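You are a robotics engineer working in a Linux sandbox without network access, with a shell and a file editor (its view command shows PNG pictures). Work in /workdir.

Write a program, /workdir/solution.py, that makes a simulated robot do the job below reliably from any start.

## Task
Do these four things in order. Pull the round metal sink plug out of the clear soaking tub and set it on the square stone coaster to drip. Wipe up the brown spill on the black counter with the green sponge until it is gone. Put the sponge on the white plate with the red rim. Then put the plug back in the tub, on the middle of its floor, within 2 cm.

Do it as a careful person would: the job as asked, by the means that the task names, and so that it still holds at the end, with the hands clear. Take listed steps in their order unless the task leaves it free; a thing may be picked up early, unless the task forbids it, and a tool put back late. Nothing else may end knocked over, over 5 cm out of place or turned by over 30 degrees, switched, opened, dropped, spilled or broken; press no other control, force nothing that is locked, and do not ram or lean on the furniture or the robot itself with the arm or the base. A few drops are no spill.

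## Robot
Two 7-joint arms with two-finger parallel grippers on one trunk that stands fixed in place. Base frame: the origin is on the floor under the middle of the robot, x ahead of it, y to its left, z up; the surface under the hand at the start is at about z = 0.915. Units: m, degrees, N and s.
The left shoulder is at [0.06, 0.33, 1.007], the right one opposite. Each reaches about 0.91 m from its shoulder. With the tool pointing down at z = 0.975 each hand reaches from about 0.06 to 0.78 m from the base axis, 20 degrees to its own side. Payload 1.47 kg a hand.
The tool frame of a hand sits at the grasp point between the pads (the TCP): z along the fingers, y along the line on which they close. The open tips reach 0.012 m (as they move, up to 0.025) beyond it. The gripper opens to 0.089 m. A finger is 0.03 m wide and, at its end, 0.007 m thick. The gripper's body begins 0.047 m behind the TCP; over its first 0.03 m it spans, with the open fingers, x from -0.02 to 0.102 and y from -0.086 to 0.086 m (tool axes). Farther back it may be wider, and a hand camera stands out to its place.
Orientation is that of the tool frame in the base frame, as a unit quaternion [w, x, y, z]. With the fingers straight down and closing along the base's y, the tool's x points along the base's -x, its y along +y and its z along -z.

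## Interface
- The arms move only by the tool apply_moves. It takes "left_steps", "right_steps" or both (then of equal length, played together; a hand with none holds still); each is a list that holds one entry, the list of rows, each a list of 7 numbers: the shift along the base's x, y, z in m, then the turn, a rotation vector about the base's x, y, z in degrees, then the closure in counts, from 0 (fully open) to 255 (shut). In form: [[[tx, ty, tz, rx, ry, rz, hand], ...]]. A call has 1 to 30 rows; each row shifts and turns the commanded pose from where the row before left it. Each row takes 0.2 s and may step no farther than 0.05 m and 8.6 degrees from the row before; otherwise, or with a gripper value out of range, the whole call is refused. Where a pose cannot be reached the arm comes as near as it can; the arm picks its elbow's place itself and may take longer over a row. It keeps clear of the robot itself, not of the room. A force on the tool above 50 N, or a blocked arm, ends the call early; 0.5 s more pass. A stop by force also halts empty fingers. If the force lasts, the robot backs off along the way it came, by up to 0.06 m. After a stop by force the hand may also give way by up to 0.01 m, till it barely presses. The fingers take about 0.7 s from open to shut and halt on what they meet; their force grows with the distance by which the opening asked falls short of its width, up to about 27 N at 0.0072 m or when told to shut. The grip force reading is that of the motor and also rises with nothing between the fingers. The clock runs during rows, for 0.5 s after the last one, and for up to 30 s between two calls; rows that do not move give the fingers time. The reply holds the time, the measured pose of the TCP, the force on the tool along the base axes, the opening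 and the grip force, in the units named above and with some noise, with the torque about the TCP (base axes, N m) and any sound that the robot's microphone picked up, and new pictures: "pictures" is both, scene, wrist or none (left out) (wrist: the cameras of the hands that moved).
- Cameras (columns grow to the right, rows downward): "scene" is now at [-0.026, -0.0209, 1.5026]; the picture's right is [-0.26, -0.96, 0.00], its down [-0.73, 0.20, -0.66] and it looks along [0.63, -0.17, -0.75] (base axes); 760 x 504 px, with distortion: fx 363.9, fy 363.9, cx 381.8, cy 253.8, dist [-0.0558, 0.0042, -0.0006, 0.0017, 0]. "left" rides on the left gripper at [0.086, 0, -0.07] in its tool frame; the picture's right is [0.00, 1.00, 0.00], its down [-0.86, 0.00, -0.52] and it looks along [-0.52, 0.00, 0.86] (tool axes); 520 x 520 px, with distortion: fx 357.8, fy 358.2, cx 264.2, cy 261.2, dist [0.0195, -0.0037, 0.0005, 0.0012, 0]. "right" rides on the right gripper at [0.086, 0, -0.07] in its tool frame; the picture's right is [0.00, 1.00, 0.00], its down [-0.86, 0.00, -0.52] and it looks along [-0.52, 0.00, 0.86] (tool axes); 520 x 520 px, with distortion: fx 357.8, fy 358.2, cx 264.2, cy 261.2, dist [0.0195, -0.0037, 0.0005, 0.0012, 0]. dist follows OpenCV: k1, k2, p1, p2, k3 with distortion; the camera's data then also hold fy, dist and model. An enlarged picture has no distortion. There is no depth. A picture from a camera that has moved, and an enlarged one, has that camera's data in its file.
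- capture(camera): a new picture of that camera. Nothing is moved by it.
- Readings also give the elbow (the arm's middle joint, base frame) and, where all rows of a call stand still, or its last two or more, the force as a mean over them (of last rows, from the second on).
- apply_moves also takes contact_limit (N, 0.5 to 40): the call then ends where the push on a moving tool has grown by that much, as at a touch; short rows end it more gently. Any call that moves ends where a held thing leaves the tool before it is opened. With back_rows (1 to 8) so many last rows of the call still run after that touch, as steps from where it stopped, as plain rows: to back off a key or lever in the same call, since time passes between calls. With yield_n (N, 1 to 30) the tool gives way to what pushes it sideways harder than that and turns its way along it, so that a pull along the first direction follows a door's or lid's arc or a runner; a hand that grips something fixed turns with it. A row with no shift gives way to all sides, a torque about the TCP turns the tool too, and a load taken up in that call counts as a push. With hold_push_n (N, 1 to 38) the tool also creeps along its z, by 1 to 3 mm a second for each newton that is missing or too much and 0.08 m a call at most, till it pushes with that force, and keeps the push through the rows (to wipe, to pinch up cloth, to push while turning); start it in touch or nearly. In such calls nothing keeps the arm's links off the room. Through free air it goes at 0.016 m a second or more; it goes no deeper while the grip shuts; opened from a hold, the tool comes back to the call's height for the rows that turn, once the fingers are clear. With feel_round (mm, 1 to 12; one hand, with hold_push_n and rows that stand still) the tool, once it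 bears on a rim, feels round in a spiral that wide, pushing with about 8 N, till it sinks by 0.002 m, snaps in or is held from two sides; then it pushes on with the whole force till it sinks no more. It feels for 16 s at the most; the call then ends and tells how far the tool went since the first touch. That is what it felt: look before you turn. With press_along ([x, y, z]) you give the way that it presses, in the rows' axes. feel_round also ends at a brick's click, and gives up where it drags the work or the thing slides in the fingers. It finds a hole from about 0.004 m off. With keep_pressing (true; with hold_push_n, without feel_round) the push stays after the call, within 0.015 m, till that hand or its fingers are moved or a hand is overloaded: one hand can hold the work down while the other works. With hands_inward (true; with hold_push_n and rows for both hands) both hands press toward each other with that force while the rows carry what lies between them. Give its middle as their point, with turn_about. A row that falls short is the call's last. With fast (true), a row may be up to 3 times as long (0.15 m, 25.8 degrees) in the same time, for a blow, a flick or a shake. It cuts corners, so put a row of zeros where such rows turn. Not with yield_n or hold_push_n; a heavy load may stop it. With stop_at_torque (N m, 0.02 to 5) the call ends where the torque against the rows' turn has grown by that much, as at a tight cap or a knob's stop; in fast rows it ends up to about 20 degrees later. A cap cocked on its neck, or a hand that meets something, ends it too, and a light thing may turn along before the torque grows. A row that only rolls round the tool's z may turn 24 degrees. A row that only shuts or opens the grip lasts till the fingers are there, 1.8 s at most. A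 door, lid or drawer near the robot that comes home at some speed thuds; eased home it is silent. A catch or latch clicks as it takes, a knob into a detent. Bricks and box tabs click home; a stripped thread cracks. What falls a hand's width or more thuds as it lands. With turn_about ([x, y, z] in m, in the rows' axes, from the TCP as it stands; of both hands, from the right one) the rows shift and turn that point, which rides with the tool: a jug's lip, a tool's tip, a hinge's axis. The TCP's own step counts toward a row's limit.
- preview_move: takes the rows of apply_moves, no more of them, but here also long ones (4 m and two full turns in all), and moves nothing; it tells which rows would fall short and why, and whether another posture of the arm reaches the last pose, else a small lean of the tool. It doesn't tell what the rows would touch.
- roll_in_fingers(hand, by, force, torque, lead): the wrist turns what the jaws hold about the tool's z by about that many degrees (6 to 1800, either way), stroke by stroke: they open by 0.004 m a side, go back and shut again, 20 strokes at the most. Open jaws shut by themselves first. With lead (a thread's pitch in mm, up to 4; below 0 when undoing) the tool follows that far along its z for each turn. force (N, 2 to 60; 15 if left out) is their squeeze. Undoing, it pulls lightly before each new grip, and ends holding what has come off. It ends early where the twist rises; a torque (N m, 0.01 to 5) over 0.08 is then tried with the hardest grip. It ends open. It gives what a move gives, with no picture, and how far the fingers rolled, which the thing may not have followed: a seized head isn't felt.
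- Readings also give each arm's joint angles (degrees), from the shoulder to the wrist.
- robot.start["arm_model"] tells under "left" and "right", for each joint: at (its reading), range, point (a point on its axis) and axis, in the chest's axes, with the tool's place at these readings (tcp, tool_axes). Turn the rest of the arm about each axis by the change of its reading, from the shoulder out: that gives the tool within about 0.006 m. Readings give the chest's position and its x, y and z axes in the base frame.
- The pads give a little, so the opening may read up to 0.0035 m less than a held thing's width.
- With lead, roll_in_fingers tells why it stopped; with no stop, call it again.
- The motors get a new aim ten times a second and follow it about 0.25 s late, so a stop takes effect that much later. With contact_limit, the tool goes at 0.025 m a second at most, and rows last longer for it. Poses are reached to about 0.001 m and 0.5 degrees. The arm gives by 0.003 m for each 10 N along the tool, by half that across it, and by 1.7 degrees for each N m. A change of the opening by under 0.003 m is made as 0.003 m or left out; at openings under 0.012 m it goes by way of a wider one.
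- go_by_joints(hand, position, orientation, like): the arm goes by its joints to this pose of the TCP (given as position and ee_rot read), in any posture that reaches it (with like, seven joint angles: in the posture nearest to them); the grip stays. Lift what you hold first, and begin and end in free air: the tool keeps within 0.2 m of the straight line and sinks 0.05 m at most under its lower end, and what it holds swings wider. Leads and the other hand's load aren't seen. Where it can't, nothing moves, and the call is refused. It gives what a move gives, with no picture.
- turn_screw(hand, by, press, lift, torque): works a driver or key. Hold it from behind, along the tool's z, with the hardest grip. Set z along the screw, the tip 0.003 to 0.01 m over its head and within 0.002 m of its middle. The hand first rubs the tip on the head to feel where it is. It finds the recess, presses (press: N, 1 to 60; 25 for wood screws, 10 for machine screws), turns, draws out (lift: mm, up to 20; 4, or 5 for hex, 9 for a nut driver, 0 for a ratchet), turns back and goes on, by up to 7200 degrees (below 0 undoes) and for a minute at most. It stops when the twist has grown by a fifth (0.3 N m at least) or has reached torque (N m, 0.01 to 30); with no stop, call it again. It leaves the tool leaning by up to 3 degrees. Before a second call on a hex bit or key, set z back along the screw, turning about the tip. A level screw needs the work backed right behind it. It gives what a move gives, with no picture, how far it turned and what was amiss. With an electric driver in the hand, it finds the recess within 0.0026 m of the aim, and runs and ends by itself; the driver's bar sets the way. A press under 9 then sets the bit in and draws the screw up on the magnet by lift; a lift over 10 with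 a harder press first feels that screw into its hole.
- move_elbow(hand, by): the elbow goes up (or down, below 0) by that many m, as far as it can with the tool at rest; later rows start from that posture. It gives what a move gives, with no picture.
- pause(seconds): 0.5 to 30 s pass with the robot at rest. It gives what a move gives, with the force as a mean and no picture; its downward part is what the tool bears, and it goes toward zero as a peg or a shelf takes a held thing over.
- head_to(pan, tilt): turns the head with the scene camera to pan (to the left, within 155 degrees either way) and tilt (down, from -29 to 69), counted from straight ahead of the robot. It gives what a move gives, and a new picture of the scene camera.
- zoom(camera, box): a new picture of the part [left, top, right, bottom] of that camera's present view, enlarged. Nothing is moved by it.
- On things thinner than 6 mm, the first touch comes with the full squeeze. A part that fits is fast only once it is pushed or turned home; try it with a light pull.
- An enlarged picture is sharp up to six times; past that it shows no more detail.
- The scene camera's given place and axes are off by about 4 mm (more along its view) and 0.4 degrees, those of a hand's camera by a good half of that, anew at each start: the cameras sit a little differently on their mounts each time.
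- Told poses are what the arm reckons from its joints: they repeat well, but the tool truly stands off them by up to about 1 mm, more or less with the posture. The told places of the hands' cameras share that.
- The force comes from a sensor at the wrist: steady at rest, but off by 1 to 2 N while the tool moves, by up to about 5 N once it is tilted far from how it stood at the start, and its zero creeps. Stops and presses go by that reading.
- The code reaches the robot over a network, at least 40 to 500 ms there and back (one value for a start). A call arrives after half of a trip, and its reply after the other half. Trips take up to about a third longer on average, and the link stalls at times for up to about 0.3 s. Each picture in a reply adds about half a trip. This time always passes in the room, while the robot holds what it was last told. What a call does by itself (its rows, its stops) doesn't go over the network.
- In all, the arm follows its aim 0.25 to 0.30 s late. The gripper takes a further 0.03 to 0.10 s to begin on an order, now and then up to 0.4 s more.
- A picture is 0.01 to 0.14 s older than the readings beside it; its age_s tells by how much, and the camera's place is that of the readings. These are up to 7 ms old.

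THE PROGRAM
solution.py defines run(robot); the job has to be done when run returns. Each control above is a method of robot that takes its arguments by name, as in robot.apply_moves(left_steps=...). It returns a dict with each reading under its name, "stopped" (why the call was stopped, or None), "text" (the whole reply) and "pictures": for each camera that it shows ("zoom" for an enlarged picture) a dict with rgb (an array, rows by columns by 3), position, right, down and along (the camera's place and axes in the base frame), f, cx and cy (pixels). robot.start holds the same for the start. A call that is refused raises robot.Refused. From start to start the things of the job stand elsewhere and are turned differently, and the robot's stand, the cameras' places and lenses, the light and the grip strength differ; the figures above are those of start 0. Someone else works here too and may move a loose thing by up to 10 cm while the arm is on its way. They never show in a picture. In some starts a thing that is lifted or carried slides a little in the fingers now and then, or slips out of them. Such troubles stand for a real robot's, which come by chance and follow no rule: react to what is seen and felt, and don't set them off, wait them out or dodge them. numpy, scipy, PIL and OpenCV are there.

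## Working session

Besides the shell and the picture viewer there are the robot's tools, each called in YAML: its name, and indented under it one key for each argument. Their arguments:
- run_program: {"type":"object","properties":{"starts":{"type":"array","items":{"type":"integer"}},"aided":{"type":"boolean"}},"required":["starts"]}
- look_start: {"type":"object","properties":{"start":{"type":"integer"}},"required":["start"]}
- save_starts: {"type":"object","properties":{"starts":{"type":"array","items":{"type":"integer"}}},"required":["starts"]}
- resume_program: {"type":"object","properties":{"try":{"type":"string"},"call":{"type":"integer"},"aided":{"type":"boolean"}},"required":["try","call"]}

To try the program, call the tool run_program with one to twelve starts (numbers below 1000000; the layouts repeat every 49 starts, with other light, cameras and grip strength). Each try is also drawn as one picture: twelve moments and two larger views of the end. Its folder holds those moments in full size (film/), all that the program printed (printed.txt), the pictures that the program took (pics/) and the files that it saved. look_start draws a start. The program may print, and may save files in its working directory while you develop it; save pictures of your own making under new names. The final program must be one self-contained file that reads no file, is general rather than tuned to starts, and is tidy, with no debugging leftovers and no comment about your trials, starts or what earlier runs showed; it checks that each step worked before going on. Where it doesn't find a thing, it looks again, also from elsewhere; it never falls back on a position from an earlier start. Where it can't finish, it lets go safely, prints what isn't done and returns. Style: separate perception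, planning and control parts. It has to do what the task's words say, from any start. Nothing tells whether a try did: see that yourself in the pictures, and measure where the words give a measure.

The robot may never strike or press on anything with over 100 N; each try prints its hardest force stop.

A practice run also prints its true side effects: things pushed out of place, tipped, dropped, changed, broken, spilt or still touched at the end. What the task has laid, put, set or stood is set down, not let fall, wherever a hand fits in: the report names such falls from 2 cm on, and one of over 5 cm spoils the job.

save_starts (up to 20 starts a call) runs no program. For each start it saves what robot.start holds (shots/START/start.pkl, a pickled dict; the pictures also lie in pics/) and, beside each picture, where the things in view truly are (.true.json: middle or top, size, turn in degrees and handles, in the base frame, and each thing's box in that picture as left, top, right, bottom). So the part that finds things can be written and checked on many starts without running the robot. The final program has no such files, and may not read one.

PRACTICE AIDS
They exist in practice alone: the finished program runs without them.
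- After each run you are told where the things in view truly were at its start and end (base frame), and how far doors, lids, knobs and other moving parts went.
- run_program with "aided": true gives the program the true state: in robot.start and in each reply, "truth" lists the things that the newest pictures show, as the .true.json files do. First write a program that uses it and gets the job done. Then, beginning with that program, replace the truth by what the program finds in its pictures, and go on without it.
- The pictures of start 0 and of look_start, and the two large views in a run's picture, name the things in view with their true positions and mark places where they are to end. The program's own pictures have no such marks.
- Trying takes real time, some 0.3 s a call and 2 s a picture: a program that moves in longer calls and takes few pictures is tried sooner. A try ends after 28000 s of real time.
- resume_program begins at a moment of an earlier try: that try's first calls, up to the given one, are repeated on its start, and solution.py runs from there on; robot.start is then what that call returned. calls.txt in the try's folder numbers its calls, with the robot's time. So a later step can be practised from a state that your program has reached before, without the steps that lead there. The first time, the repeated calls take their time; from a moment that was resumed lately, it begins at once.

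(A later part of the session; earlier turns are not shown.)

View /workdir/dev/m1.png

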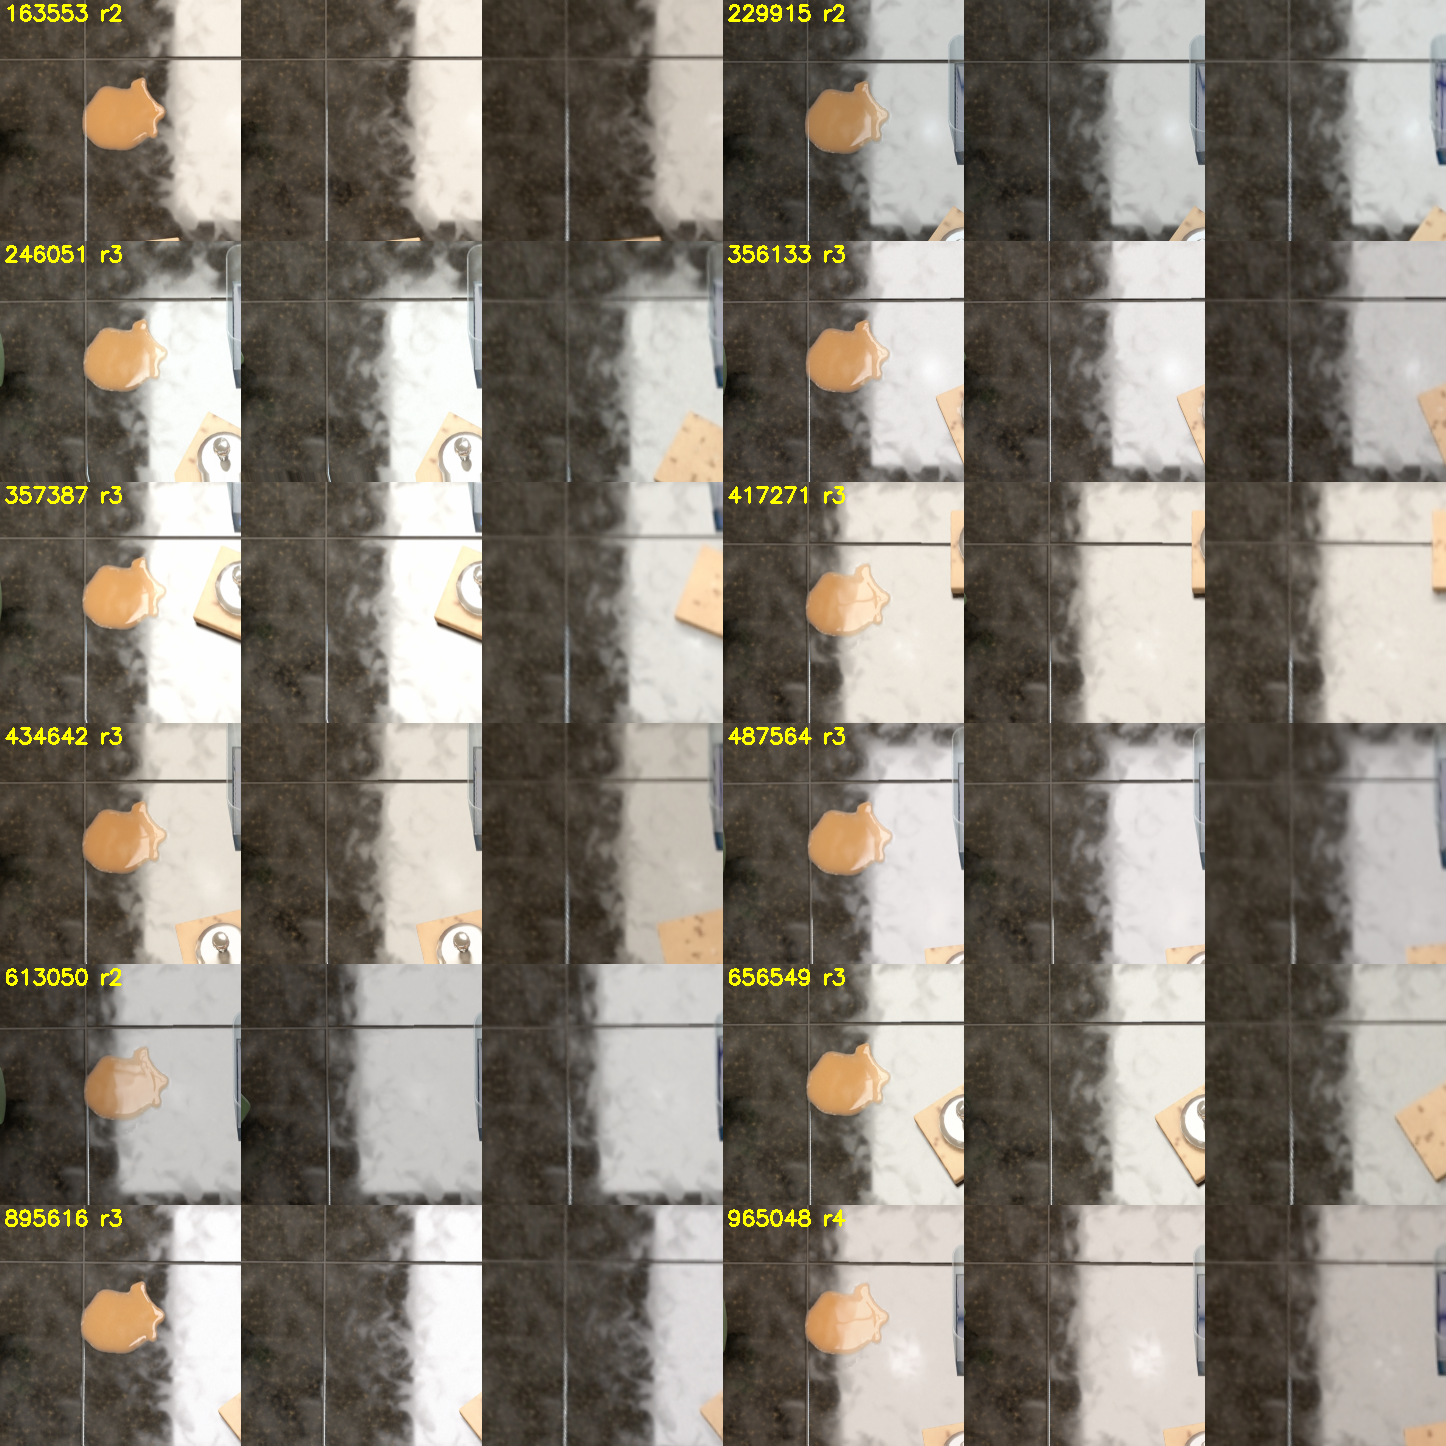

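run_program:
  starts: [961217,202499,13960,274942,819725,855710,738455,863719,234609,558474,573795,221948]

```text
start 961217: the program ran to its end; ended at 244 s after 108 calls; force stops 0; side effects: none; picture: runs/054_start961217/film.png
truly, at the start (base frame, m): plug middle [0.731, 0.07, 0.932], turned -90.0 degrees; travertine coaster middle [0.465, 0.055, 0.919], turned -64.0 degrees; green sponge middle [0.88, 0.28, 0.93]; side plate middle [0.521, -0.204, 0.925], turned -57.0 degrees; soak tub top [0.731, 0.07, 0.919], turned -90.0 degrees
truly, at the end (base frame, m): plug middle [0.733, 0.069, 0.932], turned -92.0 degrees; travertine coaster middle [0.465, 0.055, 0.919], turned -64.0 degrees; green sponge middle [0.52, -0.207, 0.936]; side plate middle [0.521, -0.204, 0.925], turned -57.0 degrees; soak tub top [0.731, 0.07, 0.919], turned -90.0 degrees
Done: finding the things.
Done: setting the plug on the coaster.
Done: wiping up the spill.
Done: putting the sponge on the plate.
Done: putting the plug back in the tub.
Done: checking the result.

start 202499: the program ran to its end; ended at 241 s after 103 calls; force stops 0; side effects: none; picture: runs/054_start202499/film.png
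truly, at the start (base frame, m): plug middle [0.458, 0.07, 0.932], turned -90.0 degrees; travertine coaster middle [0.275, 0.122, 0.919], turned 159.0 degrees; green sponge middle [0.73, 0.28, 0.93]; side plate middle [0.331, -0.133, 0.925], turned 0.0 degrees; soak tub top [0.458, 0.07, 0.919], turned -90.0 degrees; soaking tub middle [0.458, 0.07, 0.945], turned -90.0 degrees; nut dish middle [0.498, -0.16, 0.938], turned -90.0 degrees
truly, at the end (base frame, m): plug middle [0.456, 0.069, 0.932], turned -94.0 degrees; travertine coaster middle [0.275, 0.122, 0.919], turned 159.0 degrees; green sponge middle [0.329, -0.133, 0.936]; side plate middle [0.331, -0.133, 0.925], turned 0.0 degrees; soak tub top [0.458, 0.07, 0.919], turned -90.0 degrees
truly, parts that move: citrus press lever turns from 0 (shut) to 92 (open) degrees: 0 at the start, 0 to 0 on the way, 0 at the end
Done: finding the things.
Done: setting the plug on the coaster.
Done: wiping up the spill.
Done: putting the sponge on the plate.
Done: putting the plug back in the tub.
Done: checking the result.

start 13960: the program ran to its end; ended at 215 s after 91 calls; force stops 0; side effects: none; picture: runs/054_start13960/film.png
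truly, at the start (base frame, m): plug middle [0.608, 0.02, 0.932], turned -90.0 degrees; travertine coaster middle [0.429, -0.078, 0.919], turned -2.0 degrees; green sponge middle [0.73, 0.23, 0.93]; side plate middle [0.415, -0.357, 0.925], turned -88.0 degrees; soak tub top [0.608, 0.02, 0.919], turned -90.0 degrees; nut dish middle [0.648, -0.21, 0.938], turned -90.0 degrees; soaking tub middle [0.608, 0.02, 0.945], turned -90.0 degrees; pecan in its shell middle [0.595, -0.417, 0.931], turned -83.0 degrees; pecan in its shell middle [0.595, -0.449, 0.931], turned -96.0 degrees; pecan in its shell middle [0.595, -0.481, 0.931], turned -92.0 degrees
truly, at the end (base frame, m): plug middle [0.607, 0.015, 0.932], turned -90.0 degrees; travertine coaster middle [0.429, -0.078, 0.919], turned -2.0 degrees; green sponge middle [0.412, -0.359, 0.936]; side plate middle [0.415, -0.357, 0.925], turned -88.0 degrees; soak tub top [0.608, 0.02, 0.919], turned -90.0 degrees
truly, parts that move: citrus press lever turns from 0 (shut) to 92 (open) degrees: 0 at the start, 0 to 0 on the way, 0 at the end
Done: finding the things.
Done: setting the plug on the coaster.
Done: wiping up the spill.
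Done: putting the sponge on the plate.
Done: putting the plug back in the tub.
Done: checking the result.

start 274942: the program ran to its end; ended at 237 s after 101 calls; force stops 0; side effects: none; picture: runs/054_start274942/film.png
truly, at the start (base frame, m): plug middle [0.652, 0.02, 0.932], turned -90.0 degrees; travertine coaster middle [0.273, 0.199, 0.919], turned 29.0 degrees; green sponge middle [0.73, 0.23, 0.93]; side plate middle [0.466, -0.224, 0.925], turned 88.0 degrees; soak tub top [0.652, 0.02, 0.919], turned -90.0 degrees; soaking tub middle [0.652, 0.02, 0.945], turned -90.0 degrees; nut dish middle [0.692, -0.21, 0.938], turned -90.0 degrees; pecan in its shell middle [0.595, -0.385, 0.931], turned -90.0 degrees
truly, at the end (base frame, m): plug middle [0.649, 0.023, 0.932], turned -89.0 degrees; travertine coaster middle [0.273, 0.199, 0.919], turned 29.0 degrees; green sponge middle [0.467, -0.225, 0.936]; side plate middle [0.466, -0.224, 0.925], turned 88.0 degrees; soak tub top [0.652, 0.02, 0.919], turned -90.0 degrees
truly, parts that move: citrus press lever turns from 0 (shut) to 92 (open) degrees: 0 at the start, 0 to 0 on the way, 0 at the end
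Done: finding the things.
Done: setting the plug on the coaster.
Done: wiping up the spill.
Done: putting the sponge on the plate.
Done: putting the plug back in the tub.
Done: checking the result.

start 819725: the program ran to its end; ended at 233 s after 94 calls; force stops 0; side effects: none; picture: runs/054_start819725/film.png
truly, at the start (base frame, m): plug middle [0.49, 0.02, 0.932], turned -90.0 degrees; travertine coaster middle [0.263, 0.035, 0.919], turned -175.0 degrees; green sponge middle [0.73, 0.23, 0.93]; side plate middle [0.336, -0.347, 0.925], turned -167.0 degrees; soak tub top [0.49, 0.02, 0.919], turned -90.0 degrees; soaking tub middle [0.49, 0.02, 0.945], turned -90.0 degrees; nut dish middle [0.53, -0.21, 0.938], turned -90.0 degrees; pecan in its shell middle [0.595, -0.385, 0.931], turned -90.0 degrees
truly, at the end (base frame, m): plug middle [0.49, 0.017, 0.932], turned -84.0 degrees; travertine coaster middle [0.263, 0.035, 0.919], turned -175.0 degrees; green sponge middle [0.334, -0.348, 0.936]; side plate middle [0.336, -0.347, 0.925], turned -167.0 degrees; soak tub top [0.49, 0.02, 0.919], turned -90.0 degrees
truly, parts that move: citrus press lever turns from 0 (shut) to 92 (open) degrees: 0 at the start, 0 to 0 on the way, 0 at the end
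Done: finding the things.
Done: setting the plug on the coaster.
Done: wiping up the spill.
Done: putting the sponge on the plate.
Done: putting the plug back in the tub.
Done: checking the result.

start 855710: the program ran to its end; ended at 238 s after 110 calls; force stops 0; side effects: none; picture: runs/054_start855710/film.png
truly, at the start (base frame, m): plug middle [0.714, 0.02, 0.932], turned -90.0 degrees; travertine coaster middle [0.371, 0.036, 0.919], turned 134.0 degrees; green sponge middle [0.73, 0.23, 0.93]; side plate middle [0.399, -0.279, 0.925], turned 94.0 degrees; soak tub top [0.714, 0.02, 0.919], turned -90.0 degrees
truly, at the end (base frame, m): plug middle [0.711, 0.02, 0.932], turned -94.0 degrees; travertine coaster middle [0.371, 0.036, 0.919], turned 134.0 degrees; green sponge middle [0.398, -0.28, 0.936]; side plate middle [0.399, -0.279, 0.925], turned 94.0 degrees; soak tub top [0.714, 0.02, 0.919], turned -90.0 degrees
truly, parts that move: citrus press lever turns from 0 (shut) to 92 (open) degrees: 0 at the start, 0 to 0 on the way, 0 at the end; pecan cracker lever turns from 0 (shut) to 92 (open) degrees: 0 at the start, 0 to 0 on the way, 0 at the end
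Done: finding the things.
Trying again: the plug is not in the fingers.
Done: setting the plug on the coaster.
Done: wiping up the spill.
Done: putting the sponge on the plate.
Done: putting the plug back in the tub.
Done: checking the result.

start 738455: the program ran to its end; ended at 249 s after 93 calls; force stops 0; side effects: none; picture: runs/054_start738455/film.png
truly, at the start (base frame, m): plug middle [0.5, -0.074, 0.932], turned -90.0 degrees; travertine coaster middle [0.232, 0.162, 0.919], turned -47.0 degrees; green sponge middle [0.68, 0.18, 0.93]; side plate middle [0.262, -0.257, 0.925], turned -95.0 degrees; soak tub top [0.5, -0.074, 0.919], turned -90.0 degrees; soaking tub middle [0.5, -0.074, 0.945], turned -90.0 degrees; nut dish middle [0.54, -0.304, 0.938], turned -90.0 degrees
truly, at the end (base frame, m): plug middle [0.499, -0.074, 0.932], turned -85.0 degrees; travertine coaster middle [0.232, 0.162, 0.919], turned -47.0 degrees; green sponge middle [0.261, -0.257, 0.936]; side plate middle [0.262, -0.257, 0.925], turned -95.0 degrees; soak tub top [0.5, -0.074, 0.919], turned -90.0 degrees
truly, parts that move: citrus press lever turns from 0 (shut) to 92 (open) degrees: 0 at the start, 0 to 0 on the way, 0 at the end
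Done: finding the things.
Done: setting the plug on the coaster.
Done: wiping up the spill.
Done: putting the sponge on the plate.
Done: putting the plug back in the tub.
Done: checking the result.

start 863719: the program ran to its end; ended at 282 s after 118 calls; force stops 0; side effects: none; picture: runs/054_start863719/film.png
truly, at the start (base frame, m): plug middle [0.656, 0.02, 0.932], turned -90.0 degrees; travertine coaster middle [0.39, -0.025, 0.919], turned -171.0 degrees; green sponge middle [0.78, 0.23, 0.93]; side plate middle [0.363, -0.305, 0.925], turned 36.0 degrees; soak tub top [0.656, 0.02, 0.919], turned -90.0 degrees; soaking tub middle [0.656, 0.02, 0.945], turned -90.0 degrees; nut dish middle [0.696, -0.21, 0.938], turned -90.0 degrees
truly, at the end (base frame, m): plug middle [0.653, 0.017, 0.932], turned -100.0 degrees; travertine coaster middle [0.39, -0.025, 0.919], turned -171.0 degrees; green sponge middle [0.361, -0.304, 0.936]; side plate middle [0.363, -0.305, 0.925], turned 36.0 degrees; soak tub top [0.656, 0.02, 0.919], turned -90.0 degrees
truly, parts that move: citrus press lever turns from 0 (shut) to 92 (open) degrees: 0 at the start, 0 to 0 on the way, 0 at the end
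Done: finding the things.
Trying again: the plug has slid in the fingers.
Done: setting the plug on the coaster.
Done: wiping up the spill.
Done: putting the sponge on the plate.
Done: putting the plug back in the tub.
Done: checking the result.

start 234609: the program ran to its end; ended at 244 s after 107 calls; force stops 0; side effects: none; picture: runs/054_start234609/film.png
truly, at the start (base frame, m): plug middle [0.652, 0.02, 0.932], turned -90.0 degrees; travertine coaster middle [0.362, 0.047, 0.919], turned 112.0 degrees; green sponge middle [0.78, 0.23, 0.93]; side plate middle [0.37, -0.249, 0.925], turned -150.0 degrees; soaking tub middle [0.652, 0.02, 0.945], turned -90.0 degrees; nut dish middle [0.692, -0.21, 0.938], turned -90.0 degrees
truly, at the end (base frame, m): plug middle [0.651, 0.016, 0.932], turned -42.0 degrees; travertine coaster middle [0.362, 0.047, 0.919], turned 112.0 degrees; green sponge middle [0.368, -0.248, 0.936]; side plate middle [0.37, -0.249, 0.925], turned -150.0 degrees; soak tub top [0.652, 0.02, 0.919], turned -90.0 degrees
Done: finding the things.
Done: setting the plug on the coaster.
Done: wiping up the spill.
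Done: putting the sponge on the plate.
Done: putting the plug back in the tub.
Done: checking the result.

start 558474: the program ran to its end; ended at 236 s after 97 calls; force stops 0; side effects: none; picture: runs/054_start558474/film.png
truly, at the start (base frame, m): plug middle [0.61, 0.07, 0.932], turned -90.0 degrees; travertine coaster middle [0.475, 0.097, 0.919], turned -118.0 degrees; green sponge middle [0.73, 0.28, 0.93]; side plate middle [0.388, -0.173, 0.925], turned 169.0 degrees; soak tub top [0.61, 0.07, 0.919], turned -90.0 degrees; soaking tub middle [0.61, 0.07, 0.945], turned -90.0 degrees; nut dish middle [0.65, -0.16, 0.938], turned -90.0 degrees; pecan in its shell middle [0.595, -0.335, 0.931], turned -90.0 degrees; pecan in its shell middle [0.595, -0.367, 0.931], turned -83.0 degrees
truly, at the end (base frame, m): plug middle [0.61, 0.069, 0.932], turned -93.0 degrees; travertine coaster middle [0.475, 0.097, 0.919], turned -119.0 degrees; green sponge middle [0.389, -0.171, 0.936]; side plate middle [0.388, -0.173, 0.925], turned 169.0 degrees; soak tub top [0.61, 0.07, 0.919], turned -90.0 degrees
truly, parts that move: citrus press lever turns from 0 (shut) to 92 (open) degrees: 0 at the start, 0 to 0 on the way, 0 at the end
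Done: finding the things.
Done: setting the plug on the coaster.
Done: wiping up the spill.
Done: putting the sponge on the plate.
Done: putting the plug back in the tub.
Done: checking the result.

start 573795: the program ran to its end; ended at 212 s after 91 calls; force stops 0; side effects: none; picture: runs/054_start573795/film.png
truly, at the start (base frame, m): plug middle [0.55, -0.041, 0.932], turned -90.0 degrees; travertine coaster middle [0.341, 0.001, 0.919], turned 151.0 degrees; green sponge middle [0.73, 0.23, 0.93]; side plate middle [0.362, -0.358, 0.925], turned -146.0 degrees; soak tub top [0.55, -0.041, 0.919], turned -90.0 degrees; soaking tub middle [0.55, -0.041, 0.945], turned -90.0 degrees; nut dish middle [0.59, -0.271, 0.938], turned -90.0 degrees; pecan in its shell middle [0.595, -0.385, 0.931], turned -90.0 degrees; pecan in its shell middle [0.595, -0.417, 0.931], turned -83.0 degrees
truly, at the end (base frame, m): plug middle [0.549, -0.041, 0.932], turned -91.0 degrees; travertine coaster middle [0.341, 0.001, 0.919], turned 151.0 degrees; green sponge middle [0.362, -0.359, 0.936]; side plate middle [0.362, -0.358, 0.925], turned -146.0 degrees; soak tub top [0.55, -0.041, 0.919], turned -90.0 degrees
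truly, parts that move: citrus press lever turns from 0 (shut) to 92 (open) degrees: 0 at the start, 0 to 0 on the way, 0 at the end
Done: finding the things.
Done: setting the plug on the coaster.
Done: wiping up the spill.
Done: putting the sponge on the plate.
Done: putting the plug back in the tub.
Done: checking the result.

start 221948: the program ran to its end; ended at 243 s after 94 calls; force stops 0; side effects: none; picture: runs/054_start221948/film.png
truly, at the start (base frame, m): plug middle [0.5, 0.054, 0.932], turned -90.0 degrees; travertine coaster middle [0.226, 0.198, 0.919], turned 84.0 degrees; green sponge middle [0.68, 0.23, 0.93]; side plate middle [0.316, -0.215, 0.925], turned 16.0 degrees; soak tub top [0.5, 0.054, 0.919], turned -90.0 degrees; soaking tub middle [0.5, 0.054, 0.945], turned -90.0 degrees; nut dish middle [0.54, -0.176, 0.938], turned -90.0 degrees
truly, at the end (base frame, m): plug middle [0.499, 0.055, 0.932], turned -89.0 degrees; travertine coaster middle [0.226, 0.198, 0.919], turned 84.0 degrees; green sponge middle [0.315, -0.217, 0.936]; side plate middle [0.316, -0.215, 0.925], turned 16.0 degrees; soak tub top [0.5, 0.054, 0.919], turned -90.0 degrees
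truly, parts that move: citrus press lever turns from 0 (shut) to 92 (open) degrees: 0 at the start, 0 to 0 on the way, 0 at the end
Done: finding the things.
Done: setting the plug on the coaster.
Done: wiping up the spill.
Done: putting the sponge on the plate.
Done: putting the plug back in the tub.
Done: checking the result.
```

```bash
cd /workdir/dev; python3 t_final.py '054_*'; cd ..; cmp solution.py dev/final_v4.py && cmp solution.py runs/054_start221948/solution.py && echo "same file as tried"; grep -nE "open\(|pickle|truth|import " solution.py; grep -niE "start [0-9]|trial|earlier run" solution.py; grep -h "Trying\|Looking\|Not done" runs/05[234]_*/printed.txt | sort | uniq -c
```

```text
same file as tried
7:from collections import namedtuple
8:from dataclasses import dataclass, field, replace
9:from itertools import chain, groupby
11:import cv2
12:import numpy as np
13:from scipy import ndimage, sparse
14:from scipy.sparse.csgraph import dijkstra
15:from scipy.spatial.transform import Rotation
376:        trial = View(view.picture, view.blockers, depth * np.asarray(view.picture["along"]))
377:        return best_match(trial, thing.name, thing.foot, thing.xy - 0.008, thing.xy + 0.008, 0.0012, [thing.yaw]).score
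      1 Trying again: the fingers met something above the plug.
      1 Trying again: the plug has slid in the fingers.
      2 Trying again: the plug has touched the rim.
      2 Trying again: the plug is not in the fingers.
```

View /workdir/dev/m1.png

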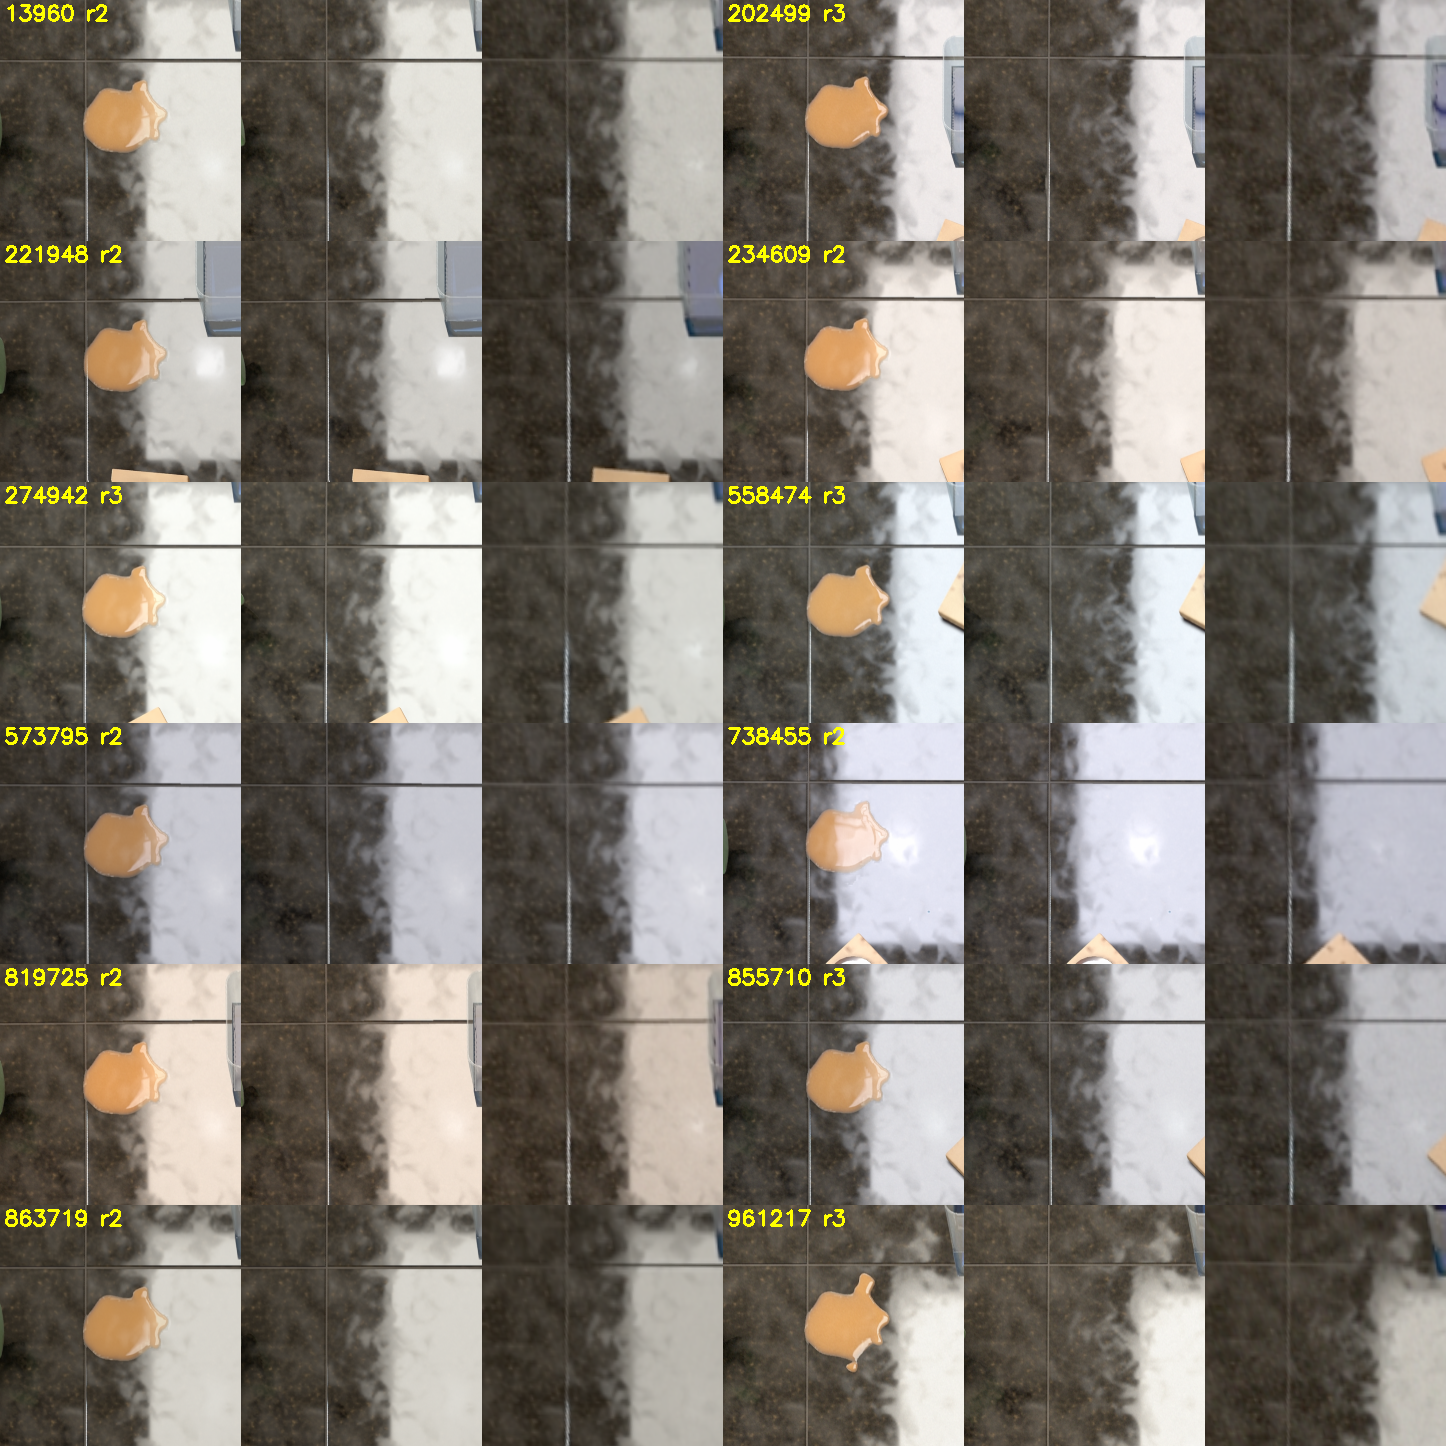

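View /workdir/runs/054_start855710/film.png

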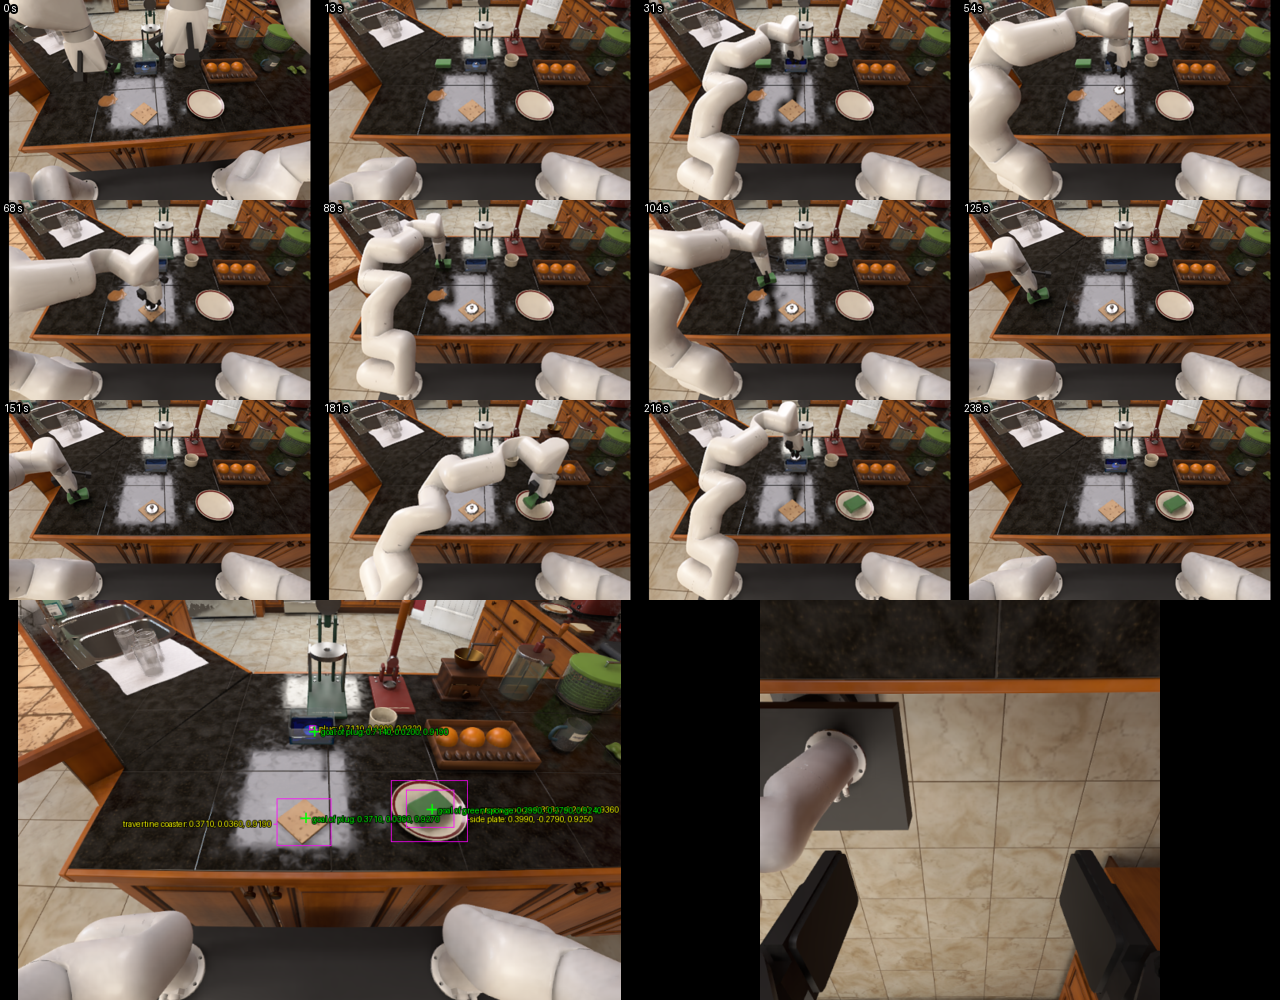

